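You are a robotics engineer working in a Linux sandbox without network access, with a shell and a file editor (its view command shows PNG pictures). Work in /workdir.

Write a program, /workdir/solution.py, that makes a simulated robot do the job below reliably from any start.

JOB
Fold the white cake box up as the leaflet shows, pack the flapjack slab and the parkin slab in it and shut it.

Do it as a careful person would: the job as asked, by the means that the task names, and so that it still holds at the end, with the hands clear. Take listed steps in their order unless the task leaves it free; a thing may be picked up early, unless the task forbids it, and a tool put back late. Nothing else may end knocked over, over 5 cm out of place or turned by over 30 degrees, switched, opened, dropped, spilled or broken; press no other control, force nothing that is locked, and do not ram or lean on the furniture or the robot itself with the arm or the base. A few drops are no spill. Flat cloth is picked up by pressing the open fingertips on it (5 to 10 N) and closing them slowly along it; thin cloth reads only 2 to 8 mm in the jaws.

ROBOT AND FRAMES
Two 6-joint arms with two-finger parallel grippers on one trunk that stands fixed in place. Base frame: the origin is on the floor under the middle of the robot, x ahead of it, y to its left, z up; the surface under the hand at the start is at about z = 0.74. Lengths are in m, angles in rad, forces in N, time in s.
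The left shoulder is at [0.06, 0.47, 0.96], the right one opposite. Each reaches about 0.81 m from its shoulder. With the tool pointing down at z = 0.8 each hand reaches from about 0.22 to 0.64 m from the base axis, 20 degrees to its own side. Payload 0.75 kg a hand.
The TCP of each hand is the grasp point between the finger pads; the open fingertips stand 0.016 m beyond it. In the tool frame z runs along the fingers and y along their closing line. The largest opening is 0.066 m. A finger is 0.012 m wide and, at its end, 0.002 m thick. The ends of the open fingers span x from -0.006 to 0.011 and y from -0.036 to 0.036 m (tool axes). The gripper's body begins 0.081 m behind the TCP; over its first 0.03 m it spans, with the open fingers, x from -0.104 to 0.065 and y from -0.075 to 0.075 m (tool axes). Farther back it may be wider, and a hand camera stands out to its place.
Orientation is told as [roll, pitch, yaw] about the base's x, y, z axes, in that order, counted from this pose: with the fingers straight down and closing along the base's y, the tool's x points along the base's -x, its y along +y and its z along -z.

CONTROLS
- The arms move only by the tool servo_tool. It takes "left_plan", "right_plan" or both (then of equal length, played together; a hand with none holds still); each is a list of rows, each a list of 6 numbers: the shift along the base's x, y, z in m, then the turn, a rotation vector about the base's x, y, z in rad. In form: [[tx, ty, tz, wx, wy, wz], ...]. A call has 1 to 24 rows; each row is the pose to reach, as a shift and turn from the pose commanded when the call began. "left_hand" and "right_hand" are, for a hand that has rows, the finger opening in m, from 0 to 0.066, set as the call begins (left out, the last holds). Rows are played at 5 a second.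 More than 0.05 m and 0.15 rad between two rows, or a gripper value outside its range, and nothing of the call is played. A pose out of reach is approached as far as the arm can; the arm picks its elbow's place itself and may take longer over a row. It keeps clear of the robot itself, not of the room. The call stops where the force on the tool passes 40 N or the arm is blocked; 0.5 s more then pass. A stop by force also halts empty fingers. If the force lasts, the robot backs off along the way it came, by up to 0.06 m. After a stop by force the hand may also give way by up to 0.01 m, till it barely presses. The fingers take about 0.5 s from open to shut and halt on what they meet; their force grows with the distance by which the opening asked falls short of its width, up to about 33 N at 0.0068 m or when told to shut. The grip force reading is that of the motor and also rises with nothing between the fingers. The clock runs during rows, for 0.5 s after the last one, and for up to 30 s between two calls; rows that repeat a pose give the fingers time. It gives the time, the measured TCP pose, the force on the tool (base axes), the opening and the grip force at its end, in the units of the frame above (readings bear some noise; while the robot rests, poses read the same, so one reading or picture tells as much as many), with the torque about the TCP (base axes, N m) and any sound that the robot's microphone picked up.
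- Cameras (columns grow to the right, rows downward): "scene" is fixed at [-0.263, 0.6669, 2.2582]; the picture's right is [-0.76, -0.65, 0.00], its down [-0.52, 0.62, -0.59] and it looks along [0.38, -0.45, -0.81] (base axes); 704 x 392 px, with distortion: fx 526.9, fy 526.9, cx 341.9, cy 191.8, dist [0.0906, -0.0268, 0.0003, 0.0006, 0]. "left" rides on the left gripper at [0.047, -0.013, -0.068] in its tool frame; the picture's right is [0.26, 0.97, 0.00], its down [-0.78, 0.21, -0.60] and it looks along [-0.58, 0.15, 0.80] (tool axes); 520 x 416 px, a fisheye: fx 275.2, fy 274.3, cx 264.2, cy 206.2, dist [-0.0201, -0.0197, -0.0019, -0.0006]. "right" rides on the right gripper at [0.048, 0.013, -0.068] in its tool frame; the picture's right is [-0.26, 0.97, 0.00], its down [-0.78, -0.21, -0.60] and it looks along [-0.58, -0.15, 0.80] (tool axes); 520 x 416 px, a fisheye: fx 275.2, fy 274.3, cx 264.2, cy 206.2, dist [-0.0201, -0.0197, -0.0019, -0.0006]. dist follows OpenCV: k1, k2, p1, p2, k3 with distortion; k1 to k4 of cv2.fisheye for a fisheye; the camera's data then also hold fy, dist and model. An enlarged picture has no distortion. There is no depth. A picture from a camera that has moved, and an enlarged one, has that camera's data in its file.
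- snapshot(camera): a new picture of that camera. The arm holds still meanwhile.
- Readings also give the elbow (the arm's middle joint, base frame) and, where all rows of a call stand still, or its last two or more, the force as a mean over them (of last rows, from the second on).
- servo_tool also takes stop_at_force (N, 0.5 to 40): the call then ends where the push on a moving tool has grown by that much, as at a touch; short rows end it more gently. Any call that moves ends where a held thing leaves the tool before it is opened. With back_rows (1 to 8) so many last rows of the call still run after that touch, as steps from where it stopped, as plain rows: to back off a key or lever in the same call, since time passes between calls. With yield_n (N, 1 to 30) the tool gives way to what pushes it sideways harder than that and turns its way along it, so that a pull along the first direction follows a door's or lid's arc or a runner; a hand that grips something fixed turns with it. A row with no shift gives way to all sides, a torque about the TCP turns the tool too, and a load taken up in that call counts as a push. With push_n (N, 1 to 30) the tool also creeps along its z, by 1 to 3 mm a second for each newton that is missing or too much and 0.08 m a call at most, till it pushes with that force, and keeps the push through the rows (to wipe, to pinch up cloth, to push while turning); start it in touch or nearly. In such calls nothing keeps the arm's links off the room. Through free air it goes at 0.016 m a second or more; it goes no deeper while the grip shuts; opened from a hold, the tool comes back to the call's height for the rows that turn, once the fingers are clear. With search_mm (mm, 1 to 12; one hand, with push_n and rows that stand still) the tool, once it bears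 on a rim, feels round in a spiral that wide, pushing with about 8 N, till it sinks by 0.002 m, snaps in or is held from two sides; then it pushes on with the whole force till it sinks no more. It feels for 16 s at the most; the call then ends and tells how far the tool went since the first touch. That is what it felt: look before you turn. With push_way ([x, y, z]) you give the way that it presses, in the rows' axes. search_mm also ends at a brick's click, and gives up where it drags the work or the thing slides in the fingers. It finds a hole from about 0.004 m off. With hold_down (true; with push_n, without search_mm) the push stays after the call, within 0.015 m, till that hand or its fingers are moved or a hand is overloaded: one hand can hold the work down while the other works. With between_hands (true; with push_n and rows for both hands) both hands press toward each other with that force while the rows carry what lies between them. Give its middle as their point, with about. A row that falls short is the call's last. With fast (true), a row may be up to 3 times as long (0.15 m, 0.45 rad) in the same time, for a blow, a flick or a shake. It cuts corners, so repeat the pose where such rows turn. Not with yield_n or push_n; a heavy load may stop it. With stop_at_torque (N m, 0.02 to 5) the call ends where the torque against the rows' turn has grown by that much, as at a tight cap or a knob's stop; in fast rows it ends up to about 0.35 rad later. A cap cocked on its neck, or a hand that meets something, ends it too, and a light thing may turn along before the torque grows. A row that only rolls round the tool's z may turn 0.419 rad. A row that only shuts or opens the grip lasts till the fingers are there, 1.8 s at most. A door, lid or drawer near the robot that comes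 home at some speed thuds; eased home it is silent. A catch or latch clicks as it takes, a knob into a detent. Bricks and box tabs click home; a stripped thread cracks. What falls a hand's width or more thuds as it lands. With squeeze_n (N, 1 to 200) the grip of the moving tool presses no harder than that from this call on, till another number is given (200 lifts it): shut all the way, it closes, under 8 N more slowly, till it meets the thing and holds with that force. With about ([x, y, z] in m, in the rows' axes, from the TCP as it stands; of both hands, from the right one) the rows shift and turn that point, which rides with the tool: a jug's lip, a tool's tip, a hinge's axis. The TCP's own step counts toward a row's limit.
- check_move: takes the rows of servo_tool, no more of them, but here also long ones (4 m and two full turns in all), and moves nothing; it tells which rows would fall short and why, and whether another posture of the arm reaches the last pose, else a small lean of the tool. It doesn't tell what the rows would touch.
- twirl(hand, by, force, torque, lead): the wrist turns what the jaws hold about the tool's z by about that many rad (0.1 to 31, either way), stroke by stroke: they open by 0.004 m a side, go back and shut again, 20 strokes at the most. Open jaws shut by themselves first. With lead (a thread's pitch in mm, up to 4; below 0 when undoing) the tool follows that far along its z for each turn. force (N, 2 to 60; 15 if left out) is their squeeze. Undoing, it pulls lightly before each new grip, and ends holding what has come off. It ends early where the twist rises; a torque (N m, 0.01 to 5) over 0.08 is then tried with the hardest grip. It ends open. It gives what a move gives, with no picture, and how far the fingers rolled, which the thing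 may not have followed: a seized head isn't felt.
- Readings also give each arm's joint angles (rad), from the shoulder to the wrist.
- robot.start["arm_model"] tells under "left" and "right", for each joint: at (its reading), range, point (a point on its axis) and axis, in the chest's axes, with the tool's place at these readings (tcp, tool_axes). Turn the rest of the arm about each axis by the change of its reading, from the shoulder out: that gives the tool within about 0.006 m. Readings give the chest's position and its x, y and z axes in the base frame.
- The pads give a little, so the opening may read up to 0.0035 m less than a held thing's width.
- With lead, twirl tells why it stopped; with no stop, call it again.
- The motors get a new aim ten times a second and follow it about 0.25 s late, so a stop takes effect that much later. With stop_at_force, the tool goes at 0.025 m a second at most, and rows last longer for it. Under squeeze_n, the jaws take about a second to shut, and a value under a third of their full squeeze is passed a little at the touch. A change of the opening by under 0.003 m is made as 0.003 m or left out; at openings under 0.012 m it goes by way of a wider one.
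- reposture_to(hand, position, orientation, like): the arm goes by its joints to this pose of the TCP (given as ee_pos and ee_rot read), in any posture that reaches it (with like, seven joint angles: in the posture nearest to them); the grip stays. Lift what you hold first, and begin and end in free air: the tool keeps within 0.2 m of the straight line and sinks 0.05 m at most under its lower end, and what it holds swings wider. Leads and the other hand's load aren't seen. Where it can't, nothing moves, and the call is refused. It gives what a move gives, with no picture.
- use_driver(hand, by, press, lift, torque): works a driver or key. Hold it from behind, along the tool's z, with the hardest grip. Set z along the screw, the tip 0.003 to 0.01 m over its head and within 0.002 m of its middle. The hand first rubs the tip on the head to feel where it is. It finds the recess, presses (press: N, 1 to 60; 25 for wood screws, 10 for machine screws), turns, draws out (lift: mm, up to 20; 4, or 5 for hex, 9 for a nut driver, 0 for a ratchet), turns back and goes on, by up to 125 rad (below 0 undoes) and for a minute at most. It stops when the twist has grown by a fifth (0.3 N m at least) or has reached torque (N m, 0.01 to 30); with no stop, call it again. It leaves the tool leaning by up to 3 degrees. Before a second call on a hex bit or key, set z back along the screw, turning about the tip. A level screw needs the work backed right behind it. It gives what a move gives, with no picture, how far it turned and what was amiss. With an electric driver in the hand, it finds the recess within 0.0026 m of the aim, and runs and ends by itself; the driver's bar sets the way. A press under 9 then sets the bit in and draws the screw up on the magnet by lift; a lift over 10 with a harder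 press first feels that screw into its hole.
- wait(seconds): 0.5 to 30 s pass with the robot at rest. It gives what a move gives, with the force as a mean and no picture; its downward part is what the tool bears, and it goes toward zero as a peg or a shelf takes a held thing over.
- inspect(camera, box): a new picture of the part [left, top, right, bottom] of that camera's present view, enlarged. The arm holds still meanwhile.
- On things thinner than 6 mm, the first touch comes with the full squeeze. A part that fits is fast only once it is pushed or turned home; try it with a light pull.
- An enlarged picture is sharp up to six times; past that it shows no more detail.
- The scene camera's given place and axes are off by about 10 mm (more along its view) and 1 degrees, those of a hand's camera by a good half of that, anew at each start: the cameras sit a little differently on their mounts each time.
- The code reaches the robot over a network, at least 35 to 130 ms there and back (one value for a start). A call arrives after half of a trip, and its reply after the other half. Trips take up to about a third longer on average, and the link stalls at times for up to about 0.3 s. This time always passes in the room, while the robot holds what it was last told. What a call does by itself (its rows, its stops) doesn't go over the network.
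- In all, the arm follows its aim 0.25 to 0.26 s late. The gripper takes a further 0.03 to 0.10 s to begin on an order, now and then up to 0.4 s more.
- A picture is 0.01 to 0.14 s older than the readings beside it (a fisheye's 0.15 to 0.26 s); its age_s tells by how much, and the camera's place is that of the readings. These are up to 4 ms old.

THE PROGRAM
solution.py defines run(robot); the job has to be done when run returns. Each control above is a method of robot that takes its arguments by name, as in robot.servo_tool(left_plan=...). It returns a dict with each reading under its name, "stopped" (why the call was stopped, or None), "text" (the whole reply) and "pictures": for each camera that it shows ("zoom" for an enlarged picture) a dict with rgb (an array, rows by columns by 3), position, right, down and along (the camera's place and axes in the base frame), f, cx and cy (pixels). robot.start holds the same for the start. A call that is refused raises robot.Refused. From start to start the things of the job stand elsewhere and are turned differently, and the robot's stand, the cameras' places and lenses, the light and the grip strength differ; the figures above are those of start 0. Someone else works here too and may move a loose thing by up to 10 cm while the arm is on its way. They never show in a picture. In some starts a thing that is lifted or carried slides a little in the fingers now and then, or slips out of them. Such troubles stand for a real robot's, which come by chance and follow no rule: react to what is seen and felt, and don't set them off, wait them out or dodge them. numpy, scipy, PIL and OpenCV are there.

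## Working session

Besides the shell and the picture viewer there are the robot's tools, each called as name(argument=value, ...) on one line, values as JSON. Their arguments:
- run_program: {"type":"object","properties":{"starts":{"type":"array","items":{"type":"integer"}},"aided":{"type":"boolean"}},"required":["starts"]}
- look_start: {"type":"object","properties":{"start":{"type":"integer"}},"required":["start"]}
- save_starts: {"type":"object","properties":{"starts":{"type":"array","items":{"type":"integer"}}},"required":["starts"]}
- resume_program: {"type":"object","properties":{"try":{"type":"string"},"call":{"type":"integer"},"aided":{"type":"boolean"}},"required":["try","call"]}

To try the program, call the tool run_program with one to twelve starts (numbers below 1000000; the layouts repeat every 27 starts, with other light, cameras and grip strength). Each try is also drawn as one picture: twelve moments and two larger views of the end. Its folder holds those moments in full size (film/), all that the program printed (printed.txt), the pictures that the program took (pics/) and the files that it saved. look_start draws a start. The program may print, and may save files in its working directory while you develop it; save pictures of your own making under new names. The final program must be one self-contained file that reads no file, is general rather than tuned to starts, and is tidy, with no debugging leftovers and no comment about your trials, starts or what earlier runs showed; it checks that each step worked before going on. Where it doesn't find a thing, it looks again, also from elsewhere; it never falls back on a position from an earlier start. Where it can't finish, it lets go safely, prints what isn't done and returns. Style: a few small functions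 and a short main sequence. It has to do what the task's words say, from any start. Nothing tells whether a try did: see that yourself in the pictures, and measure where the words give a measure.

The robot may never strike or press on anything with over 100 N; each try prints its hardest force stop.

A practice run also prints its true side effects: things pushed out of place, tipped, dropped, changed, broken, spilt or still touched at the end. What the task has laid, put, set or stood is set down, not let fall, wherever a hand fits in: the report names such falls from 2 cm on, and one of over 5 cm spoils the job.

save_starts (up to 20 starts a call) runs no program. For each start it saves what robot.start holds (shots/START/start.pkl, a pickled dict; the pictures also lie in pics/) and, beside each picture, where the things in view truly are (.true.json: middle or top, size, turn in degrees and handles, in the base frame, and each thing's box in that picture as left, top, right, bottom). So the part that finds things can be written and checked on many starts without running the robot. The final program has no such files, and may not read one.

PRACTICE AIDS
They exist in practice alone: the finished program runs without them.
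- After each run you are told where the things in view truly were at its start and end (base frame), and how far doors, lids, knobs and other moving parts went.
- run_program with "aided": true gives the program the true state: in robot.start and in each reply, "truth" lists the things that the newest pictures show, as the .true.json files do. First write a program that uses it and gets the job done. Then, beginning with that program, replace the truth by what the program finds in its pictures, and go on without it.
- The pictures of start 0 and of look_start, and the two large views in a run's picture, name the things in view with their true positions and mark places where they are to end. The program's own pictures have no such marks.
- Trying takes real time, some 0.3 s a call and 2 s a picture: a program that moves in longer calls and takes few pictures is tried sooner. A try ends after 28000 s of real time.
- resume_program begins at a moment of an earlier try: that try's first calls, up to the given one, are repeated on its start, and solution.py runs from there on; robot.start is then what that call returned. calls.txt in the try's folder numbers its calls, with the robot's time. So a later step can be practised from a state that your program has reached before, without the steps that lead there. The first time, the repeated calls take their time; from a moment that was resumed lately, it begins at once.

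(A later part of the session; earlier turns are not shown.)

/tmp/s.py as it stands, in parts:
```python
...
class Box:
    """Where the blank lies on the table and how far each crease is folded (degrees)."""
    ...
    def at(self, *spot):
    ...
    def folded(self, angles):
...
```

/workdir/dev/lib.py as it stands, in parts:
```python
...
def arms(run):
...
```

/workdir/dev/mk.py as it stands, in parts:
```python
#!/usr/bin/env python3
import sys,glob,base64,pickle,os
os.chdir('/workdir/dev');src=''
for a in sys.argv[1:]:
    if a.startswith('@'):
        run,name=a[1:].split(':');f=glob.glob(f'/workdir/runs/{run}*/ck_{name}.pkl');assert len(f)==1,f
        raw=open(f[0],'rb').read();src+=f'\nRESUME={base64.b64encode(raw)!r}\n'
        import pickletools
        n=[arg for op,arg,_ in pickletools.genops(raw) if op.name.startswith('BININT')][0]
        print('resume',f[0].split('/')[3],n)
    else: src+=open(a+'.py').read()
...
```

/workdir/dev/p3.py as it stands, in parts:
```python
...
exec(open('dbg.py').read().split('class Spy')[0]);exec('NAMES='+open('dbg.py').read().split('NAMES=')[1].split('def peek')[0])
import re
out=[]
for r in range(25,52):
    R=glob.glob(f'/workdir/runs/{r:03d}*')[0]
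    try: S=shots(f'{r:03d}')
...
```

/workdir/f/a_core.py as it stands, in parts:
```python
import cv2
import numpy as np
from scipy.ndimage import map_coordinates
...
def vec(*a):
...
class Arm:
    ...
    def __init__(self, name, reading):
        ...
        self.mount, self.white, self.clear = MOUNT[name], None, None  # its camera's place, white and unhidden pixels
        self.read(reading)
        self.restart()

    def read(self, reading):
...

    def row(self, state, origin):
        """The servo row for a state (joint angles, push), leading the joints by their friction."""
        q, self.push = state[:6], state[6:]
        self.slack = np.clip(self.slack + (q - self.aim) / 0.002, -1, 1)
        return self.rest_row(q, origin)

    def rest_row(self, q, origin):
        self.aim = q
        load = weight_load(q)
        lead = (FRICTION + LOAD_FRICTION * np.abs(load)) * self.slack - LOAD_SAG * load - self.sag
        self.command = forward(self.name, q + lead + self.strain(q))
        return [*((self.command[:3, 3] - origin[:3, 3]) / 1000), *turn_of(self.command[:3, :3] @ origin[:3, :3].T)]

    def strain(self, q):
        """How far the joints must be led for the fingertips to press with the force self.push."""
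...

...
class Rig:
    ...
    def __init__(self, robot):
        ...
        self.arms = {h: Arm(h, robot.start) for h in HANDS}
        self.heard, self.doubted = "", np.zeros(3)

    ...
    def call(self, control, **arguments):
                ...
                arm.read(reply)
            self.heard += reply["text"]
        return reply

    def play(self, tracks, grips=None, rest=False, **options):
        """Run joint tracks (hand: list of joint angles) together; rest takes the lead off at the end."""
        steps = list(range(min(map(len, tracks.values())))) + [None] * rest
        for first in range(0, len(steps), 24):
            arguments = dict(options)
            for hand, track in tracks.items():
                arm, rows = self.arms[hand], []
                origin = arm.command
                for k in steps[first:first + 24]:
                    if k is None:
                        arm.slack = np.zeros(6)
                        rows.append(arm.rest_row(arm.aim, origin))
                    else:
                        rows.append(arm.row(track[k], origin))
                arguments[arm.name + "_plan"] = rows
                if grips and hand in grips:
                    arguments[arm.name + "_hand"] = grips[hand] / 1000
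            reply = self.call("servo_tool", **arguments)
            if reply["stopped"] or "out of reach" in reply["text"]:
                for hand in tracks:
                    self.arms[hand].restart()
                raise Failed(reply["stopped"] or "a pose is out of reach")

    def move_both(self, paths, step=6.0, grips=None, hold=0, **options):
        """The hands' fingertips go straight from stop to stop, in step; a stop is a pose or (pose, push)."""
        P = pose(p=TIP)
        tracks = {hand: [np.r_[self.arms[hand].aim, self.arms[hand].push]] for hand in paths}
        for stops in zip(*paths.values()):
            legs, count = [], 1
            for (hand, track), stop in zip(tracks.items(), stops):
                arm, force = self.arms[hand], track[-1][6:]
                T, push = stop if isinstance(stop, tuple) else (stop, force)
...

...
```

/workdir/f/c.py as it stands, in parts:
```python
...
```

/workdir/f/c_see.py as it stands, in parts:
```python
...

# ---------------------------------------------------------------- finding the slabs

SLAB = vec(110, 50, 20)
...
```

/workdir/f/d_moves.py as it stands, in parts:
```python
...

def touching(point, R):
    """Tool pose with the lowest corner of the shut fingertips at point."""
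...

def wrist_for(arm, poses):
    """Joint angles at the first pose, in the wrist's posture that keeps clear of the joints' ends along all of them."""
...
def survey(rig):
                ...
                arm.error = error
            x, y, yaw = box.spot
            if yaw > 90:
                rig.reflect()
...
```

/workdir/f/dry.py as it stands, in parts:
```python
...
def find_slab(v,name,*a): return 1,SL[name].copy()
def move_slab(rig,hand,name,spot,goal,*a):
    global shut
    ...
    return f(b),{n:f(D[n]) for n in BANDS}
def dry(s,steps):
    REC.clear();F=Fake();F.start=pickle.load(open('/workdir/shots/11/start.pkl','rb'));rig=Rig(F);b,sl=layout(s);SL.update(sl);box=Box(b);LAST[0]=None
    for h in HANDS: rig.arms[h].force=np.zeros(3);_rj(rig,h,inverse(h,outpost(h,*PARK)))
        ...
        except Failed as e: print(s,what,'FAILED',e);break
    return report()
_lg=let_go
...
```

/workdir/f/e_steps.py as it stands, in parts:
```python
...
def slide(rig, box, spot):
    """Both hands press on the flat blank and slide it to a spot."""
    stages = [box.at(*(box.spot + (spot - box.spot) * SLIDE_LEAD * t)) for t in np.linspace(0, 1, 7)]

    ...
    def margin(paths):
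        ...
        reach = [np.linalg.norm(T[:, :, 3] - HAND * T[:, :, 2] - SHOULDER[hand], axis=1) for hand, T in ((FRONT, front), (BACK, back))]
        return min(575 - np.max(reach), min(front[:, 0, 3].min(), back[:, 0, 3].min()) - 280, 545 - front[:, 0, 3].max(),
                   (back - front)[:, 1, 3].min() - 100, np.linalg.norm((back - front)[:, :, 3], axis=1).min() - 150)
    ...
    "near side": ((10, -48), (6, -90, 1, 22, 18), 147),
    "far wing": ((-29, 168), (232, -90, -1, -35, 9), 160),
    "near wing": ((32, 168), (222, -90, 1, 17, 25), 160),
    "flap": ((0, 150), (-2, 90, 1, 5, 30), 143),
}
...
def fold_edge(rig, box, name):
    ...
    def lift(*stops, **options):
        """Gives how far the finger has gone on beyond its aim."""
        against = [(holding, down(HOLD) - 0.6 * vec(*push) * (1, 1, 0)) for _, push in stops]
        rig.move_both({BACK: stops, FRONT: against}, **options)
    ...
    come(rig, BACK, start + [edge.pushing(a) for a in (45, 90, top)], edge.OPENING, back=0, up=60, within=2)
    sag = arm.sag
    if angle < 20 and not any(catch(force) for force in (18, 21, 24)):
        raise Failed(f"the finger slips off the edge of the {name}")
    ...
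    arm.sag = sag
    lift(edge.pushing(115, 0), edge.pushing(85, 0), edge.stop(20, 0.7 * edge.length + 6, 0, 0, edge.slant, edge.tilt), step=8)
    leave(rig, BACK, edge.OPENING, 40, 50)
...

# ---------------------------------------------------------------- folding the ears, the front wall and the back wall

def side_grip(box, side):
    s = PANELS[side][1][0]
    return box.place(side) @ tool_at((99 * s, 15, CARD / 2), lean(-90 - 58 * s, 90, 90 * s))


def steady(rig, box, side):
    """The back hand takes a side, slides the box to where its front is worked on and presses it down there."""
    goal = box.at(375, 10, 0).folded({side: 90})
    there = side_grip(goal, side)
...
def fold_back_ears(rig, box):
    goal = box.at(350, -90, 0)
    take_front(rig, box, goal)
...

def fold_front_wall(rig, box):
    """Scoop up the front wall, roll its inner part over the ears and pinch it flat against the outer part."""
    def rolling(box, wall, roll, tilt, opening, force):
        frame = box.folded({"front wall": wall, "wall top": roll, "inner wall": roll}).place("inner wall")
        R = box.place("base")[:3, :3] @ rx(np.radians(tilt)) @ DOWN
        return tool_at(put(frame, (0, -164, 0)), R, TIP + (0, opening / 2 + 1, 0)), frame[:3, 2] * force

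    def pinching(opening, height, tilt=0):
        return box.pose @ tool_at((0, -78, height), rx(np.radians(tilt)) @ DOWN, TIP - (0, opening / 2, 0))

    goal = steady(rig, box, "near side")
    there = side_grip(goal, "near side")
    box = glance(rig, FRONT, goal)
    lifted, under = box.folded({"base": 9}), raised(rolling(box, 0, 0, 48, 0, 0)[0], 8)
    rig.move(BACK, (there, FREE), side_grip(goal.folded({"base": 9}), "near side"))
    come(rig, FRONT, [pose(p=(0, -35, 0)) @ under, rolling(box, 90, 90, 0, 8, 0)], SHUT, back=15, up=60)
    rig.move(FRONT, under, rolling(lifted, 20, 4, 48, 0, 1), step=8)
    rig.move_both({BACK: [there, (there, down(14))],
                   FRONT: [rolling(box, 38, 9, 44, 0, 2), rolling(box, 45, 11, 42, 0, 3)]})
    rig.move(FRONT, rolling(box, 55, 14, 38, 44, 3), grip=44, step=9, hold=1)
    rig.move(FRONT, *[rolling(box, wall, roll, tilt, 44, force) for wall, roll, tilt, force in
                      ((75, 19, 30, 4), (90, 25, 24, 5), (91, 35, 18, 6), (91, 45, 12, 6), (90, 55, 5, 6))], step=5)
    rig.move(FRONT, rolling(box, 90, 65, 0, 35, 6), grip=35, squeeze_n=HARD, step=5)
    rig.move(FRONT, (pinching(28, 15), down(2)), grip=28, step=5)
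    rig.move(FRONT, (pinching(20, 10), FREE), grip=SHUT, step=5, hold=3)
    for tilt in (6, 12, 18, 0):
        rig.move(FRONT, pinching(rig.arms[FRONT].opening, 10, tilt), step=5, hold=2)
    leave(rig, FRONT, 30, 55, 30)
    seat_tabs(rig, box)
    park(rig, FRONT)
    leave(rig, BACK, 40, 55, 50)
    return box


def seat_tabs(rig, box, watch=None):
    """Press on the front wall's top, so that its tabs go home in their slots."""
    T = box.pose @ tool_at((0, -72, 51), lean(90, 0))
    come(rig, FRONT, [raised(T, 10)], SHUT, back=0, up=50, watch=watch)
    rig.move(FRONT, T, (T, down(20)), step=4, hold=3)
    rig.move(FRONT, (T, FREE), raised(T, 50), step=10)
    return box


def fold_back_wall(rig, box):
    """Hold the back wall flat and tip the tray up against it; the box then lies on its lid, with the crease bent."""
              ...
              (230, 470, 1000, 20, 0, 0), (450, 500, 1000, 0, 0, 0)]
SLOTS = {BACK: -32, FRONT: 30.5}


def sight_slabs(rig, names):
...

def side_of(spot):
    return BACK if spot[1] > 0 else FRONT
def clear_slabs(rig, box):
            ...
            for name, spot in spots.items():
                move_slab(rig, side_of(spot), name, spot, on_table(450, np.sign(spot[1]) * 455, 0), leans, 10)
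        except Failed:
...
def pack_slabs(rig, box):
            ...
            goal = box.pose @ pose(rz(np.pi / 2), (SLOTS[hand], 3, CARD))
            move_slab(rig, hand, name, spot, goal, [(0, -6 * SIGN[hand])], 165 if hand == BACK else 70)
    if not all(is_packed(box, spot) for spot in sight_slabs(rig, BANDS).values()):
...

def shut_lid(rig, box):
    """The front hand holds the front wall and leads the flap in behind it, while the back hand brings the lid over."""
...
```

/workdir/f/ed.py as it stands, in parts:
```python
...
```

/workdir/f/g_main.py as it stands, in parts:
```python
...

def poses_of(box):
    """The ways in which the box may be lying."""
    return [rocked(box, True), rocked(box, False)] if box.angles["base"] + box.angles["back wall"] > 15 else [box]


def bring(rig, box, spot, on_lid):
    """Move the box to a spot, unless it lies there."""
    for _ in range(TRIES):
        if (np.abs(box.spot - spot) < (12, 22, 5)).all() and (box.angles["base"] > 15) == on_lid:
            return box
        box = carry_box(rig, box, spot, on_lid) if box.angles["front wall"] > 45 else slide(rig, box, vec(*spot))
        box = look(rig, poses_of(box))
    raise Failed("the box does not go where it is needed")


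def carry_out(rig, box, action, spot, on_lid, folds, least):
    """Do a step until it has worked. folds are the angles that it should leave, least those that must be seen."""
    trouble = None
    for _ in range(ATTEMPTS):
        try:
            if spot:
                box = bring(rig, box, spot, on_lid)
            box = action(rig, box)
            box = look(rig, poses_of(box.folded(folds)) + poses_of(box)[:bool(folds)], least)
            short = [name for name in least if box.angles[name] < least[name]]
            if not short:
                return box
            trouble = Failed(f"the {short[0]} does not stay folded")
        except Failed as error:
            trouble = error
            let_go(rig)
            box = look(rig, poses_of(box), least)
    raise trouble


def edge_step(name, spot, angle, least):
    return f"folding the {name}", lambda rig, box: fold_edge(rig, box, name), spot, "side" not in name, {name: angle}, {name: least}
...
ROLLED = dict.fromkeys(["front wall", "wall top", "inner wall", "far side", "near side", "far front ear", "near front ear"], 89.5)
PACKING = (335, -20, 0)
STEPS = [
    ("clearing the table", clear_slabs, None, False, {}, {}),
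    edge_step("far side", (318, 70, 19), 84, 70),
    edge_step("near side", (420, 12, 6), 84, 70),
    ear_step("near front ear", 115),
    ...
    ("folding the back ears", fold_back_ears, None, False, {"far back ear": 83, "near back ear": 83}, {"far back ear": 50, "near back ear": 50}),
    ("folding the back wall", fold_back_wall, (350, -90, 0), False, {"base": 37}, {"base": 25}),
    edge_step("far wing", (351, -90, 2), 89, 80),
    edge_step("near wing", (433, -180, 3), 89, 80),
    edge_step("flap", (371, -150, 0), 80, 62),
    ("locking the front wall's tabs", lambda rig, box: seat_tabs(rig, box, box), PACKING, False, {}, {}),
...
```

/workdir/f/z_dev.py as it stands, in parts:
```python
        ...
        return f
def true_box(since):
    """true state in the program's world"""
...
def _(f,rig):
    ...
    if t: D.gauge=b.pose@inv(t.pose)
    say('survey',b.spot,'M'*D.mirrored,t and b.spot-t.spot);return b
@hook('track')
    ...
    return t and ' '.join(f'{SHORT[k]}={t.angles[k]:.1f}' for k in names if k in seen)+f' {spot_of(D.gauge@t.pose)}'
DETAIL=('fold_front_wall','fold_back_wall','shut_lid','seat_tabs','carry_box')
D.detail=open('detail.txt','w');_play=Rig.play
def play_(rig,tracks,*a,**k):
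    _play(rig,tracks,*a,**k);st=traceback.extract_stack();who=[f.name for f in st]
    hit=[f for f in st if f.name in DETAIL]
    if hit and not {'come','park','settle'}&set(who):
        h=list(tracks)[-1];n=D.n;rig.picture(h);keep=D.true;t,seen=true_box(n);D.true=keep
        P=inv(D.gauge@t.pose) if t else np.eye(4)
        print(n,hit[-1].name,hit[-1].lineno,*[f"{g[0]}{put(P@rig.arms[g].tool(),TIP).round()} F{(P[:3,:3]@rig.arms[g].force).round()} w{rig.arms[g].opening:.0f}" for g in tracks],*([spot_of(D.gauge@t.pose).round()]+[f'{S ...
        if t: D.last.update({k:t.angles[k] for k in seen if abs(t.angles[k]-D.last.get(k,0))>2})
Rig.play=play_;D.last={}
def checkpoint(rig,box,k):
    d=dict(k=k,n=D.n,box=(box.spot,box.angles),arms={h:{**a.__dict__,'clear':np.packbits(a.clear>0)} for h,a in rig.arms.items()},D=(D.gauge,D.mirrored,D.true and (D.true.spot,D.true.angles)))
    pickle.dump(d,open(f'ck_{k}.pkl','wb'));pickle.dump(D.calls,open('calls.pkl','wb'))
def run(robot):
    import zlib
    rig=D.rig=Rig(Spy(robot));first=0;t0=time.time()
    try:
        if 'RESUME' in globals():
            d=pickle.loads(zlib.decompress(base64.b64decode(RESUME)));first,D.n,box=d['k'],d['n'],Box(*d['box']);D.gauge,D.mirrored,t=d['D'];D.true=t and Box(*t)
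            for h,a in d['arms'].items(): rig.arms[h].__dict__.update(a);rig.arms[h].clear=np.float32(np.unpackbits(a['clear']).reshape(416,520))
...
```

View /tmp/m.png

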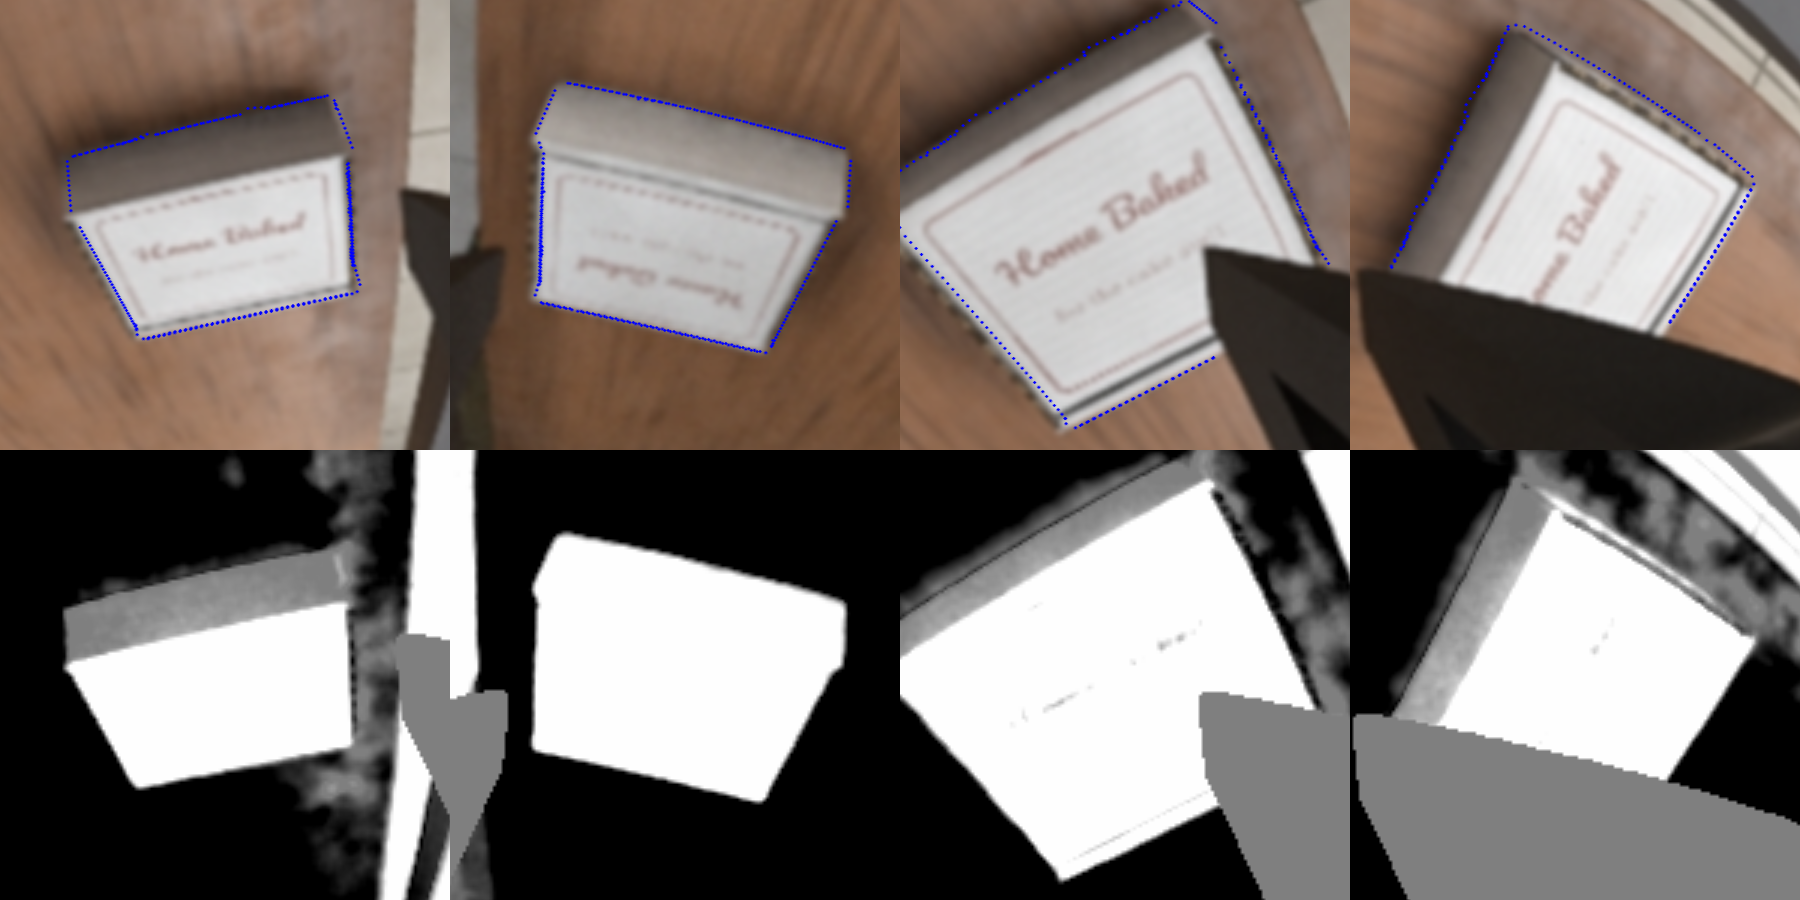

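```bash
cd /workdir/f; ./c.py 055 21 381 389; ./c.py 055 21 403 418; cat > /tmp/a.py <<'E'
exec(open('/workdir/f/replay.py').read())
for run,s in [('055',8),('055',2),('055',5),('055',21),('055',11)]:
    C=pickle.load(open(f'/workdir/runs/{run}_start{s}/calls.pkl','rb'));ck=pickle.load(open(f'/workdir/runs/{run}_start{s}/ck_0.pkl','rb'));name=ck['arms']['right']['name'];on=ck['arms']['left']['name']
    out=[];cur=None
    for n,nm,who,k,r in C:
        if name+'_ft_force' in r:
            f=np.linalg.norm(r[name+'_ft_force'])
            if who[-2:]==['fold_edge','press']: cur=[f,[],0];out.append(cur)
            elif cur and 'lift' in who: cur[1].append(f);cur[2]=max(cur[2],np.linalg.norm(r[on+'_ft_force']))
    print(run,s,' | '.join(f'{a:.0f} max {max(b or [0]):.0f} ({c:.0f}) n{len(b)}' for a,b,c in out))
E
python3 /tmp/a.py
```

```text
381 705 serv press/come/reach l[321. -68. 766.] F[-1. -1.  0.] w0 r[ 331. -341. 1035.] F[2. 0. 0.] w66
382 707 serv fold_edge/press l[324. -74. 761.] F[-5.  9. 29.] w0 r[ 331. -341. 1035.] F[3. 2. 0.] w66
383 711 repo hover/posture/rejoint l[324. -74. 761.] F[-4.  9. 32.] w0 r[ 465. -148. 1033.] F[-4. -5. -3.] w66
384 713 serv come/hover/swing l[324. -74. 761.] F[-5.  9. 32.] w0 r[ 456. -154.  827.] F[-3. -2. -1.] w44
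385 715 serv fold_edge/come/reach l[324. -74. 761.] F[-6.  8. 32.] w0 r[ 458. -152.  767.] F[-0. -0. -1.] w44
386 717 serv fold_edge/catch/lift l[324. -74. 761.] F[-5.  8. 31.] w0 r[ 454. -154.  758.] F[-4. -3.  6.] w44
387 718 serv catch/lift l[324. -74. 761.] F[-6. 10. 29.] w0 r[ 448. -154.  758.] F[ 6.  2. -3.] w44
388 719 serv catch/lift l[324. -74. 762.] F[-1.  1.  0.] w0 r[ 447. -154.  758.] F[1. 1. 1.] w44
389 721 serv let_go/leave l[323. -74. 762.] F[ 1. -1.  1.] w0 r[ 448. -152.  761.] F[ 1.  0. -3.] w56
403 746 serv fold_edge/press l[323. -75. 761.] F[-2.  4. 28.] w0 r[ 331. -341. 1035.] F[2. 0. 1.] w66
404 750 repo hover/posture/rejoint l[323. -75. 761.] F[-3.  6. 30.] w0 r[ 464. -149. 1032.] F[-5. -5. -2.] w66
405 752 serv come/hover/swing l[323. -75. 761.] F[-3.  6. 29.] w0 r[ 456. -157.  824.] F[-0.  0. -0.] w44
406 754 serv fold_edge/come/reach l[323. -75. 761.] F[-2.  7. 30.] w0 r[ 456. -156.  766.] F[-3. -3.  0.] w44
407 755 serv come/reach/settle l[323. -75. 761.] F[-3.  6. 29.] w0 r[ 456. -154.  768.] F[ 2.  0. -2.] w44
408 757 serv fold_edge/catch/lift l[323. -75. 761.] F[-2.  5. 29.] w0 r[ 456. -155.  758.] F[-1. -2.  3.] w44
409 758 serv catch/lift l[323. -75. 761.] F[-5.  8. 29.] w0 r[ 449. -154.  758.] F[ 8.  3. -1.] w44
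410 759 serv catch/lift l[323. -76. 761.] F[-14.  12.  32.] w0 r[ 446. -154.  758.] F[20.  4. -3.] w46
411 761 serv catch/lift l[323. -76. 761.] F[-11.  10.  33.] w0 r[ 443. -160.  758.] F[17.  4. -4.] w46
412 763 serv catch/lift l[323. -76. 761.] F[-11.   7.  30.] w0 r[ 438. -156.  758.] F[17.  2. -4.] w46
413 764 serv catch/lift l[323. -76. 761.] F[-12.  12.  32.] w0 r[ 439. -155.  760.] F[ 6. -6. -3.] w45
414 766 serv catch/lift l[323. -76. 761.] F[-9. 13. 32.] w0 r[ 436. -155.  768.] F[12. -1. -5.] w45
415 767 serv catch/lift l[323. -76. 761.] F[-5.  8. 30.] w0 r[ 432. -153.  777.] F[11. -0. -5.] w45
416 771 serv fold_edge/lift l[323. -76. 761.] F[-4.  8. 31.] w0 r[ 378. -150.  765.] F[3. 0. 6.] w44
417 772 serv fold_edge/lift l[323. -76. 761.] F[-5.  9. 32.] w0 r[ 374. -150.  763.] F[7. 1. 1.] w44
418 774 serv fold_edge/lift l[323. -76. 761.] F[-5.  8. 32.] w0 r[ 369. -150.  764.] F[6. 1. 0.] w44
055 8 27 max 32 (14) n12
055 2 25 max 29 (16) n12 | 27 max 28 (15) n12
055 5 24 max 30 (14) n12 | 26 max 28 (17) n12
055 21 29 max 35 (14) n12 | 30 max 31 (15) n12 | 31 max 33 (8) n3 | 29 max 37 (21) n12 | 31 max 33 (17) n12 | 34 max 38 (22) n12
055 11 29 max 33 (14) n12 | 25 max 28 (16) n12 | 25 max 33 (19) n12 | 28 max 31 (19) n12 | 24 max 30 (23) n12
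```

```bash
cd /workdir/f; cat > /tmp/a.py <<'E'
import pickle,glob,numpy as np,collections
for d in sorted(glob.glob('/workdir/runs/05[45]_start*')):
    C=pickle.load(open(d+'/calls.pkl','rb'));out=[];prev=None
    for n,nm,who,k,r in C:
        if 'left_ee_pos' in r:
            if prev and who and who[-1] in('reach','settle'):
                h=max(('left','right'),key=lambda h:np.linalg.norm(np.subtract(r[h+'_ee_pos'],prev[h+'_ee_pos'])))
                if who[-1]=='reach': out.append((np.linalg.norm(r[h+'_ft_force']),n,who[-3]))
            prev=r
    print(d[-11:],len(out),[(round(a,1),n,w) for a,n,w in sorted(out)[-3:]])
E
python3 /tmp/a.py | sed 's/np.float64//g'
```

```text
/054_start0 21 [((3.1), 163, 'press'), ((4.2), 201, 'sweep_ear'), ((4.4), 82, 'slide')]
054_start11 21 [((4.2), 56, 'clear_slabs'), ((4.3), 208, 'sweep_ear'), ((4.8), 240, 'sweep_ear')]
054_start14 21 [((3.2), 167, 'press'), ((4.4), 171, 'fold_edge'), ((6.7), 207, 'sweep_ear')]
054_start18 25 [((3.4), 181, 'slide'), ((3.7), 177, 'slide'), ((4.3), 65, 'clear_slabs')]
054_start25 21 [((3.7), 205, 'sweep_ear'), ((3.8), 198, 'steady'), ((5.3), 49, 'clear_slabs')]
/054_start5 18 [((3.5), 133, 'press'), ((4.4), 85, 'clear_slabs'), ((4.8), 119, 'slide')]
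055_start11 63 [((3.8), 70, 'clear_slabs'), ((4.3), 55, 'clear_slabs'), ((4.7), 401, 'take_front')]
/055_start2 31 [((3.5), 138, 'fold_edge'), ((3.9), 214, 'steady'), ((4.8), 69, 'clear_slabs')]
055_start21 61 [((5.6), 593, 'pack_slabs'), ((6.1), 626, 'pack_slabs'), ((9.2), 434, 'take_front')]
/055_start5 28 [((3.7), 281, 'steady'), ((3.8), 224, 'sweep_ear'), ((4.5), 74, 'clear_slabs')]
/055_start8 12 [((4.8), 131, 'press'), ((5.4), 49, 'clear_slabs'), ((5.5), 135, 'fold_edge')]
```

```bash
cd /workdir/f; cp -r /workdir/f /workdir/f055; cat > /tmp/e.py <<'E'
exec(open('/workdir/f/ed.py').read())
# --- core
sub('a_core','import cv2\n','import re\n\nimport cv2\n')
sub('a_core',"        self.read(reading)\n        self.restart()\n","        self.grip = OPEN  # the opening last asked for\n        self.read(reading)\n        self.restart()\n")
sub('a_core','self.heard, self.doubted = "", np.zeros(3)','''self.clicks, self.doubted = 0, np.zeros(3)
        self.inset = 0.0  # how much further from the robot the work is done, to keep it off the table's edge''')
sub('a_core','self.heard += reply["text"]','self.clicks += reply["text"].count("click")')
span('a_core','    def play(self','    def move_both','''    def play(self, tracks, grips=None, rest=False, **options):
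        """Run joint tracks (hand: list of joint angles and push) together; rest takes the lead off at the end."""
        steps = list(range(min(map(len, tracks.values())))) + [None] * rest
        for first in range(0, len(steps), 24):
            arguments = dict(options)
            for hand, track in tracks.items():
                arm, origin = self.arms[hand], self.arms[hand].command
                arguments[arm.name + "_plan"] = [arm.row(None if k is None else track[k], origin) for k in steps[first:first + 24]]
                if grips and hand in grips:
                    arm.grip = grips[hand]
                    arguments[arm.name + "_hand"] = arm.grip / 1000
            reply = self.call("servo_tool", **arguments)
            stopped = reply["stopped"] or ("a pose is out of reach" if "out of reach" in reply["text"] else None)
            released = re.search(r"row (\\d+).*left the tool", stopped or "")
            if released and any(self.arms[hand].grip > 0 for hand in tracks):
                return self.go_on(tracks, first + int(released[1]) - 1, rest, options)
            if stopped:
                for arm in self.arms.values():
                    arm.restart()
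                raise Failed(stopped)

    def go_on(self, tracks, row, rest, options):
        """Card that comes free of opened fingers ends a call and takes the push off both arms: play the rest of it."""
        tracks = {hand: track[min(row, len(track) - 1):] for hand, track in tracks.items()}
        count = min(map(len, tracks.values()))
        for hand, arm in self.arms.items():
            arm.command = forward(arm.name, arm.q)
            tracks.setdefault(hand, [np.r_[arm.aim, arm.push]] * count)
        self.play(tracks, None, rest, **options)

''')
span('a_core','    def row(self','    def strain','''    def row(self, state, origin):
        """The servo row for a state (joint angles, push), leading the joints by their friction; None takes that lead off."""
        if state is None:
            self.slack = np.zeros(6)
        else:
            self.slack = np.clip(self.slack + (state[:6] - self.aim) / 0.002, -1, 1)
            self.aim, self.push = state[:6], state[6:]
        load = weight_load(self.aim)
        lead = (FRICTION + LOAD_FRICTION * np.abs(load)) * self.slack - LOAD_SAG * load - self.sag
        self.command = forward(self.name, self.aim + lead + self.strain(self.aim))
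        return [*((self.command[:3, 3] - origin[:3, 3]) / 1000), *turn_of(self.command[:3, :3] @ origin[:3, :3].T)]

''')
# --- seeing
sub('c_see','''# ---------------------------------------------------------------- finding the slabs
''','''def table_edge(views):
    """Where the wood begins in all views alike; zero if that is too near the robot to matter."""
    grid, votes = table_grid((230, 360), (-400, 400), 2), 0
    for view in views:
        pixels = view.project(grid)
        shades, wood = np.log(sample(view.rgb, pixels) + 10), sample(view.cardness(), pixels) < -0.5
        step = np.abs(shades[:, 6:] - shades[:, :-6]).max(2) > 0.25
        votes = votes + (step & wood[:, 6:] & (sample(view.arm.clear, pixels)[:, :-6] > 0.5)).mean(0) / len(views)
    return grid[0, votes.argmax() + 3, 0] * (votes.max() > 0.12)


# ---------------------------------------------------------------- finding the slabs
''')
# --- moves
span('d_moves','def touching','def wrist_for','''def touching(point, R, way=(0, 0, -1)):
    """Tool pose that has at point the corner of the shut fingertips that is foremost along way."""
    return tool_at(point, R, max((vec(x, y, 15) for x in (-1.5, 8.3) for y in (-1.8, 1.8)), key=lambda corner: R @ corner @ way))


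def site(rig, x, y, yaw):
    """A spot for the box, kept off the table's edge."""
    return vec(x + rig.inset, y, yaw)


''')
sub('d_moves',"            x, y, yaw = box.spot\n","            rig.inset = np.clip(table_edge(views) - 258, 0, 42)\n            x, y, yaw = box.spot\n")
# --- steps
sub('e_steps',"min(front[:, 0, 3].min(), back[:, 0, 3].min()) - 280, 545 - front[:, 0, 3].max(),","min(front[:, 0, 3].min(), back[:, 0, 3].min()) - rig.inset - 280, 545 + rig.inset - front[:, 0, 3].max(),")
sub('e_steps','"far wing": ((-29, 168)','"far wing": ((-22, 168)')
sub('e_steps','(-2, 90, 1, 5, 30), 143)','(-2, 90, 1, 5, 30), 118)')
sub('e_steps','down(HOLD) - 0.6','down(hold) - 0.6')
sub('e_steps',"    sag = arm.sag\n","    sag, hold = arm.sag, HOLD - np.clip(np.linalg.norm(rig.arms[FRONT].force) - 28, 0, 6)\n")
sub('e_steps','edge.stop(20, 0.7','edge.stop(26, 0.7')
sub('e_steps','box.at(375, 10, 0).folded','box.at(*site(rig, 375, 10, 0)).folded')
sub('e_steps','goal = box.at(350, -90, 0)','goal = box.at(*site(rig, *TIPPING))')
sub('e_steps','''# ---------------------------------------------------------------- folding the ears, the front wall and the back wall

''','''# ---------------------------------------------------------------- folding the ears, the front wall and the back wall

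TIPPING = (352, -90, 2)


''')
span('e_steps','def fold_front_wall','def fold_back_wall','''def rolling(box, wall, roll, tilt, opening, force):
    """A stop with the inner fingertip on the inner part of the front wall."""
    frame = box.folded({"front wall": wall, "wall top": roll, "inner wall": roll}).place("inner wall")
    R = box.place("base")[:3, :3] @ rx(np.radians(tilt)) @ DOWN
    return tool_at(put(frame, (0, -164, 0)), R, TIP + (0, opening / 2 + 1, 0)), frame[:3, 2] * force


def astride(box, opening, height, tilt=0, y=-78):
    """Tool pose with the fingers on both sides of the front wall and the outer one's tip at y."""
    return box.pose @ tool_at((0, y, height), rx(np.radians(tilt)) @ DOWN, TIP - (0, opening / 2, 0))


def scoop_front_wall(rig, box, held):
    """The back hand lifts the front of the flat blank; the front hand gets under it and stands the wall up."""
    there, under = side_grip(held, "near side"), raised(rolling(box, 0, 0, 48, 0, 0)[0], 8)
    rig.move(BACK, (there, FREE), side_grip(held.folded({"base": 9}), "near side"))
    come(rig, FRONT, [pose(p=(0, -35, 0)) @ under, rolling(box, 90, 90, 0, 8, 0)], SHUT, back=15, up=60)
    rig.move(FRONT, under, rolling(box.folded({"base": 9}), 20, 4, 48, 0, 1), step=8)
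    rig.move_both({BACK: [there, (there, down(14))],
                   FRONT: [rolling(box, 38, 9, 44, 0, 2), rolling(box, 45, 11, 42, 0, 3)]})
    rig.move(FRONT, rolling(box, 55, 14, 38, 44, 3), grip=44, step=9, hold=1)
    rig.move(FRONT, *[rolling(box, wall, roll, tilt, 44, force) for wall, roll, tilt, force in
                      ((75, 19, 30, 4), (90, 25, 24, 5), (91, 35, 18, 6), (91, 45, 12, 6), (90, 55, 5, 6))], step=5)


def right_front_wall(rig, box):
    """Stand up a front wall that has sprung half open."""
    path = [astride(box, 44, 30, 45, -150), astride(box, 44, 36, 30, -80), astride(box, 44, 34, 5, -82)]
    come(rig, FRONT, path, 44, back=15, up=60)
    rig.move(FRONT, *[(T, box.pose[:3, :3] @ (0, 3, -force)) for T, force in zip(path[1:], (0, 5))], step=6)


def pinch_front_wall(rig, box):
    """Roll the inner part down, then pinch and rock till it lies flat against the outer part."""
    arm = rig.arms[FRONT]
    rig.move(FRONT, rolling(box, 90, 65, 0, 35, 6), grip=35, squeeze_n=HARD, step=5)
    opening, height = 28, 15
    for _ in range(ATTEMPTS):
        rig.move(FRONT, (astride(box, opening, height), down(2)), grip=opening, step=5)
        rig.move(FRONT, (astride(box, opening - 8, 10), FREE), grip=SHUT, step=5, hold=3)
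        for tilt in (6, 12, 18, 0):
            rig.move(FRONT, astride(box, arm.opening, 10, tilt), step=5, hold=2)
        if arm.opening < 10:
            break
        opening, height = arm.opening + 6, 8
    leave(rig, FRONT, 30, 55, 30)


def fold_front_wall(rig, box):
    held = steady(rig, box, "near side")
    box = glance(rig, FRONT, held)
    if box.angles["front wall"] < 35:
        scoop_front_wall(rig, box, held)
    else:
        right_front_wall(rig, box)
    pinch_front_wall(rig, box)
    seat_tabs(rig, box)
    park(rig, FRONT)
    leave(rig, BACK, 40, 55, 50)
    return box


def seat_tabs(rig, box, watch=None):
    """Press on the front wall's top till both of its tabs have clicked home in their slots."""
    places = [box.pose @ tool_at((x, -72, 51), lean(90, 0)) for x in (0, 40, -40)]
    come(rig, FRONT, [raised(places[0], 10)], SHUT, back=0, up=50, watch=watch)
    for T in places:
        rig.move(FRONT, raised(T, 10), T, (T, down(20)), step=4, hold=3)
        rig.move(FRONT, (T, FREE), raised(T, 30), step=10)
        if rig.clicks >= 2:
            break
    return box


''')
span('e_steps','def move_slab','def side_of','''def take_slab(rig, hand, name, spot, grip):
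    """Take a slab, looking at it again on the way down; gives the pose in which it was taken."""
    for above in (110, 30):
        rig.reach(hand, raised(grip, above), step=15, within=2)
        score, seen = find_slab(rig.picture(hand), name, *[(c - 60, c + 60) for c in spot[:2]], 1.5)
        seen[2] = spot[2] + (seen[2] - spot[2] + 90) % 180 - 90
        if score < 0.6 or np.abs(seen - spot).max() > (40 if above > 50 else 10):
            raise Failed(f"the {name} has been moved")
        grip, spot = on_table(*seen) @ inv(on_table(*spot)) @ grip, seen
    rig.reach(hand, raised(grip, 25), grip, step=8)
    if not 44 < shut(rig, hand, 4) < 54:
        raise Failed(f"the fingers have missed the {name}")
    return grip


def move_slab(rig, hand, name, spot, goal, leans, route):
    """Carry a slab to the pose goal by a route of offsets from it, and set it down; if that fails, put it back."""
    arm = rig.arms[hand]
    grip, place = slab_grips(arm, spot, goal, leans)
    stops = [pose(p=offset) @ place for offset in route]
    hover(rig, hand, [raised(grip, 110), grip, *stops], OPEN)
    grip = take_slab(rig, hand, name, spot, grip)
    lifted = raised(grip, min(route[0][2], 70))
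    try:
        rig.move(hand, raised(grip, 10), step=8)
        rig.move(hand, lifted, *stops, step=20, hold=2)
        rig.reach(hand, stops[-1])
        rig.reach(hand, raised(place, 10), step=10)
        rig.move(hand, place, step=3, hold=2)
    except Failed:
        if arm.opening > 44:
            passed = np.argmin([np.linalg.norm((T - arm.tool())[:2, 3]) for T in [lifted] + stops])
            rig.move(hand, raised(arm.tool(), 20), *stops[:passed][::-1], lifted, grip, step=12, hold=2)
        raise
    leave(rig, hand, 56, 50, 30)
    park(rig, hand)


''')
sub('e_steps','leans, 10)','leans, [(0, 0, 10)])')
sub('e_steps','165 if hand == BACK else 70)','ROUTES[hand])')
sub('e_steps','SLOTS = {BACK: -32, FRONT: 30.5}\n','''SLOTS = {BACK: -32, FRONT: 30.5}
ROUTES = {BACK: [(0, 330, 182), (0, 130, 182), (0, 0, 66)], FRONT: [(0, -170, 66), (0, 0, 66)]}  # over the lid, over the front wall
''')
span('e_steps','def shut_lid',None,'''# The back wall's and the lid's angles, the push, where along the lid the fingertips are and their tilt.
LID_PATH = [(52, 0, 2, 248, 45), (68, 0, 2, 248, 45), (80, 0, 2, 248, 45), (90, 0, 2, 248, 45),
            (90, 15, 2, 244, 44), (90, 30, 2, 240, 42), (90, 45, 3, 235, 40), (90, 60, 3, 212, 42)]


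def shut_lid(rig, box):
    """The back hand brings the lid over and down; the front hand first steadies the box, then tucks the flap in."""
    def closing(wall, lid, force, y=212, tilt=42, away=0):
        frame = box.folded({"back wall": wall, "lid": lid}).place("lid")
        R = box.pose[:3, :3] @ lean(-90, tilt, 90)
        if wall + lid < 69:
            point = put(frame, (0, 269, -away)) + 20 * unit(R @ vec(0, 0.42 * np.sign(R[:, 1] @ box.pose[:3, 1]), 1))
        else:
            point = put(frame, (0, y, -away))
        return touching(point, R, frame[:3, 2]), frame[:3, 2] * force

    def tucking(lid, flap, force, y=293):
        frame = box.folded({"back wall": 90, "lid": lid, "flap": flap}).place("flap")
        return touching(put(frame, (0, y, 0)), pointing, frame[:3, 2]), frame[:3, 2] * force

    wall, lid = box.angles["back wall"], box.angles["lid"]
    path = [stage for stage in LID_PATH if sum(stage[:2]) > wall + lid + 5] or LID_PATH[-1:]
    pointing = box.pose[:3, :3] @ lean(90, 55, 90)
    resting = touching(put(box.pose, (0, -69, 51)), pointing)
    waiting = backed(resting, 58)
    come(rig, FRONT, [raised(resting, 8), waiting, tucking(70, 15, 0)], SHUT, back=0, up=40, watch=box)
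    rig.move(FRONT, resting, (resting, down(8)), step=4)
    come(rig, BACK, [closing(wall, lid, 0, *path[0][3:], away=10), closing(90, 90, 0)], SHUT, back=50, up=10)
    rig.move(BACK, closing(wall, lid, 1, *path[0][3:]), *[closing(*stage) for stage in path], step=8, hold=2)
    rig.move(FRONT, (resting, FREE), waiting, raised(waiting, 30), step=12)
    rig.move(BACK, closing(90, 70, 3), step=4, hold=2)
    rig.reach(FRONT, tucking(70, 15, 0)[0], step=10)
    rig.move(FRONT, *[tucking(70, flap, 3 * (flap > 70)) for flap in (40, 65, 85, 106)], step=5, hold=2)
    for lid, y in ((74, 293), (78, 290)):
        rig.move_both({BACK: [closing(90, lid, 4)], FRONT: [tucking(lid, 106, 3, y)]}, step=3, hold=2)
    rig.move(BACK, closing(90, 82, 5), step=3, hold=2)
    rig.move(FRONT, (backed(tucking(78, 106, 0, 290)[0], 40), FREE), step=8)
    rig.move(BACK, closing(90, 90, 14), step=4, hold=4)
    rig.call("wait", seconds=5)
    leave(rig, BACK, SHUT, 0, 60)
    return box
''')
span('g_main','def poses_of','def edge_step','''def poses_of(box):
    """The ways in which the box may be lying."""
    return [box, rocked(box, box.angles["base"] < 15)] if 15 < box.angles["base"] + box.angles["back wall"] < 70 else [box]


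def bring(rig, box, spot, on_lid):
    """Move the box to a spot, unless it lies there."""
    for _ in range(ATTEMPTS):
        if (np.abs(box.spot - spot) < (12, 22, 5)).all() and (box.angles["base"] > 15) == on_lid:
            return box
        box = carry_box(rig, box, spot, on_lid) if box.angles["front wall"] > 45 else slide(rig, box, spot)
        box = look(rig, poses_of(box))
    raise Failed("the box does not go where it is needed")


def carry_out(rig, box, action, spot, on_lid, folds, least):
    """Do a step until it has worked. folds are the angles that it should leave, least those that must be seen."""
    for _ in range(ATTEMPTS):
        trouble = None
        try:
            if spot:
                box = bring(rig, box, site(rig, *spot), on_lid)
            box = action(rig, box)
        except Failed as error:
            trouble = error
            let_go(rig)
        done, sprung = box.folded(folds), box.folded({name: 0.6 * folds[name] for name in least})
        guesses = poses_of(box) + [done] * bool(folds) if trouble else poses_of(done) + [box] * bool(folds)
        box = look(rig, guesses + [sprung] * (len(least) > 1), least)
        short = [name for name in least if box.angles[name] < least[name]]
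        if not short and (least or not trouble):
            return box
    raise trouble or Failed(f"the {short[0]} does not stay folded")


''')
sub('g_main','PACKING = (335, -20, 0)','PACKING = (343, -12, 0)')
sub('g_main','(318, 70, 19)','(326, 70, 19)')
sub('g_main','fold_back_wall, (350, -90, 0)','fold_back_wall, TIPPING')
sub('g_main','(351, -90, 2)','TIPPING')
sub('g_main','(371, -150, 0), 80, 62)','(371, -150, 0), 65, 48)')
E
python3 /tmp/e.py && sed -i 's/^F=Fake/F=Fake/' scan.py && sed -i "s/def dry(s,steps):/def dry(s,steps,inset=0,foot=535):/; s/rig=Rig(F);b,sl=layout(s)/rig=Rig(F);rig.inset=inset;rig.clicks=2;b,sl=layout(s)/; s/    return report()/    return report(foot)/" dry.py && cat > /tmp/a.py <<'E'
exec(open('/workdir/f/dry.py').read().split("if __name__")[0])
for s,i,f in ((11,0,535),(8,42,680)):
    for t,r in dry(s,STEPS,i,f).items(): print(t,':',r)
    print(len(REC))
E
python3 /tmp/a.py
```

```text
clearing the table : 
folding the far side : 
folding the near side : hands=19@496
folding the near front ear : 
folding the far front ear : 
folding the front wall : 
folding the back ears : Lplate=19@1080
folding the back wall : 
folding the far wing : 
folding the near wing : 
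folding the flap : 
locking the front wall's tabs : 
packing the slabs : 
shutting the lid : 
2253
clearing the table : 
folding the far side : 
folding the near side : hands=19@508
folding the near front ear : 
folding the far front ear : 
folding the front wall : 
folding the back ears : 
folding the back wall : 
folding the far wing : Lreach=20@1313
folding the near wing : 
folding the flap : 
locking the front wall's tabs : 
packing the slabs : 
shutting the lid : 
2277
```

```bash
cd /workdir/f; cat > /tmp/e.py <<'E'
exec(open('/workdir/f/ed.py').read())
sub('a_core',"        self.inset = 0.0  # how much further from the robot the work is done, to keep it off the table's edge","        self.edge = 0.0  # where the table begins")
span('d_moves','def site','def wrist_for','''def site(rig, x, y, yaw, room):
    """A spot for the box that has this much room to the table's edge."""
    return vec(max(x, rig.edge + room), y, yaw)


''')
sub('d_moves',"rig.inset = np.clip(table_edge(views) - 258, 0, 42)","rig.edge = table_edge(views)")
sub('e_steps',"min(front[:, 0, 3].min(), back[:, 0, 3].min()) - rig.inset - 280, 545 + rig.inset - front[:, 0, 3].max(),","min(front[:, 0, 3].min(), back[:, 0, 3].min()) - nearest, nearest + 265 - front[:, 0, 3].max(),")
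sub('e_steps',"    stages = [box.at(*(box.spot + (spot","    nearest = max(280, rig.edge + 20)\n    stages = [box.at(*(box.spot + (spot")
sub('e_steps','site(rig, 375, 10, 0)','site(rig, 375, 10, 0, 103)')
sub('e_steps','TIPPING = (352, -90, 2)','TIPPING = (352, -90, 1, 70)')
sub('g_main','(343, -12, 0)','(343, -12, 0, 85)')
sub('g_main','(326, 70, 19)','(326, 70, 19, 66)')
sub('g_main','(420, 12, 6)','(420, 12, 6, 158)')
sub('g_main','(433, -180, 3)','(433, -180, 3, 158)')
sub('g_main','(371, -150, 0)','(371, -150, 0, 85)')
sub('dry','rig.inset=inset','rig.edge=inset')
span('z_dev','def play_','Rig.play=play_','''def play_(rig,tracks,*a,**k):
    _play(rig,tracks,*a,**k);st=traceback.extract_stack();who=[f.name for f in st]
    hit=[f for f in st if f.name in DETAIL]
    if hit and not {'come','park','settle','go_on'}&set(who):
        h=list(tracks)[-1];n=D.n;rig.picture(h);keep=D.true;t,seen=true_box(n);D.true=keep
        P=inv(D.gauge@t.pose) if t else np.eye(4)
        print(n,hit[-1].name,hit[-1].lineno,*[f"{g[0]}{put(P@rig.arms[g].tool(),TIP).round()} F{(P[:3,:3]@rig.arms[g].force).round()} w{rig.arms[g].opening:.0f}" for g in tracks],*([spot_of(D.gauge@t.pose).round()]+[f'{SHORT[k]}={t.angles[k]:.0f}' for k in seen if abs(t.angles[k]-D.last.get(k,0))>2] if t else []),file=D.detail);D.detail.flush()
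        if t: D.last.update({k:t.angles[k] for k in seen if abs(t.angles[k]-D.last.get(k,0))>2})
        D.count[hit[-1].name]=D.count.get(hit[-1].name,0)+1
        if (hit[-1].name,D.count[hit[-1].name]) in D.inject: raise Failed('injected')
D.count={};D.inject=[]
''')
sub('z_dev',"DETAIL=('fold_front_wall','fold_back_wall','shut_lid','seat_tabs','carry_box')","DETAIL=globals().get('DETAIL',('scoop_front_wall','right_front_wall','pinch_front_wall','shut_lid','seat_tabs'))")
sub('z_dev',"    rig=D.rig=Rig(Spy(robot));first=0;t0=time.time()\n","    rig=D.rig=Rig(Spy(robot));first=0;t0=time.time();D.inject=globals().get('INJECT',{}).get(round(robot.start['right_ee_pos'][0]*1e4),[])\n")
sub('z_dev',"d=dict(k=k,n=D.n,","d=dict(k=k,n=D.n,rig=(rig.edge,rig.clicks),")
sub('z_dev',"D.gauge,D.mirrored,t=d['D'];","D.gauge,D.mirrored,t=d['D'];rig.edge,rig.clicks=d.get('rig',(0,2*(first>5)));")
sub('z_dev',"t and b.spot-t.spot);return b","t and b.spot-t.spot,'edge',rig.edge);return b")
sub('z_dev',"'heard' " if False else "def true_box(since):","def true_box(since):")
E
python3 /tmp/e.py; cat > /tmp/a.py <<'E'
exec(open('/workdir/f/dry.py').read().split("if __name__")[0])
for s,i,f in ((11,0,535),(8,305,680)):
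    print(dry(s,STEPS,i,f))
b=Box((390,-12,0))
for tag,box,S,m in REC[-110::3]:
    print(*[f"{h[0]}{put(inv(b.pose)@forward(h,S[h][0]),TIP)[1:]}" for h in m],end=' | ')
print()
for s in (8,20,2,5,25,11,18,14,35,47,52,45,0,7,23,12):
    st=pickle.load(open(f'/workdir/shots/{s}/start.pkl','rb'));print(s,round(st['right_ee_pos'][0]*1e4),end='; ')
E
python3 /tmp/a.py
```

```text
{'clearing the table': '', 'folding the far side': '', 'folding the near side': 'hands=19@496', 'folding the near front ear': '', 'folding the far front ear': '', 'folding the front wall': '', 'folding the back ears': 'Lplate=21@1081', 'folding the back wall': '', 'folding the far wing': '', 'folding the near wing': '', 'folding the flap': '', "locking the front wall's tabs": '', 'packing the slabs': '', 'shutting the lid': ''}
{'clearing the table': '', 'folding the far side': '', 'folding the near side': 'hands=19@504', 'folding the near front ear': '', 'folding the far front ear': '', 'folding the front wall': '', 'folding the back ears': '', 'folding the back wall': '', 'folding the far wing': '', 'folding the near wing': '', 'folding the flap': '', "locking the front wall's tabs": '', 'packing the slabs': 'Rreach=21@2074', 'shutting the lid': ''}
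l[ 87. 171.] | l[ 64. 168.] | l[ 42. 160.] | l[ 21. 149.] | l[  6. 133.] | l[  1. 112.] | l[ 0. 96.] | r[-68.  52.] | r[-96.  72.] | r[-115.   96.] | l[-1. 92.] | l[-6. 82.] | r[-107.  113.] | r[-82. 104.] | r[-82. 100.] | r[-79.  90.] | r[-73.  79.] | r[-62.  72.] | l[-7. 81.] r[-63.  70.] | l[-8. 76.] r[-64.  62.] | l[-9. 74.] r[-64.  60.] | l[-10.  71.] r[-64.  56.] | l[-11.  67.] | l[-11.  65.] | r[-84.  69.] | l[-11.  62.] | l[-12.  52.] | l[-12.  52.] | l[-12.  52.] | l[-12.  52.] | l[-12.  76.] | l[-12. 112.] | l[-19. 203.] | l[-16. 293.] | r[-93. 108.] | r[-87. 200.] | r[-88. 261.] | 
8 3089; 20 3705; 2 3905; 5 2677; 25 3429; 11 2750; 18 3569; 14 3825; 35 3593; 47 3702; 52 3415; 45 4490; 0 3351; 7 2855; 23 3356; 12 3617; 
```

```bash
cd /workdir/f; ./mk.py cap=170 "inject={3351:[('pinch_front_wall',1)],2855:[('pinch_front_wall',1)],3356:[('shut_lid',4)],3617:[('shut_lid',4)]}"; tail -3 ../solution.py
```

```text
CAP=170

INJECT={3351:[('pinch_front_wall',1)],2855:[('pinch_front_wall',1)],3356:[('shut_lid',4)],3617:[('shut_lid',4)]}
```

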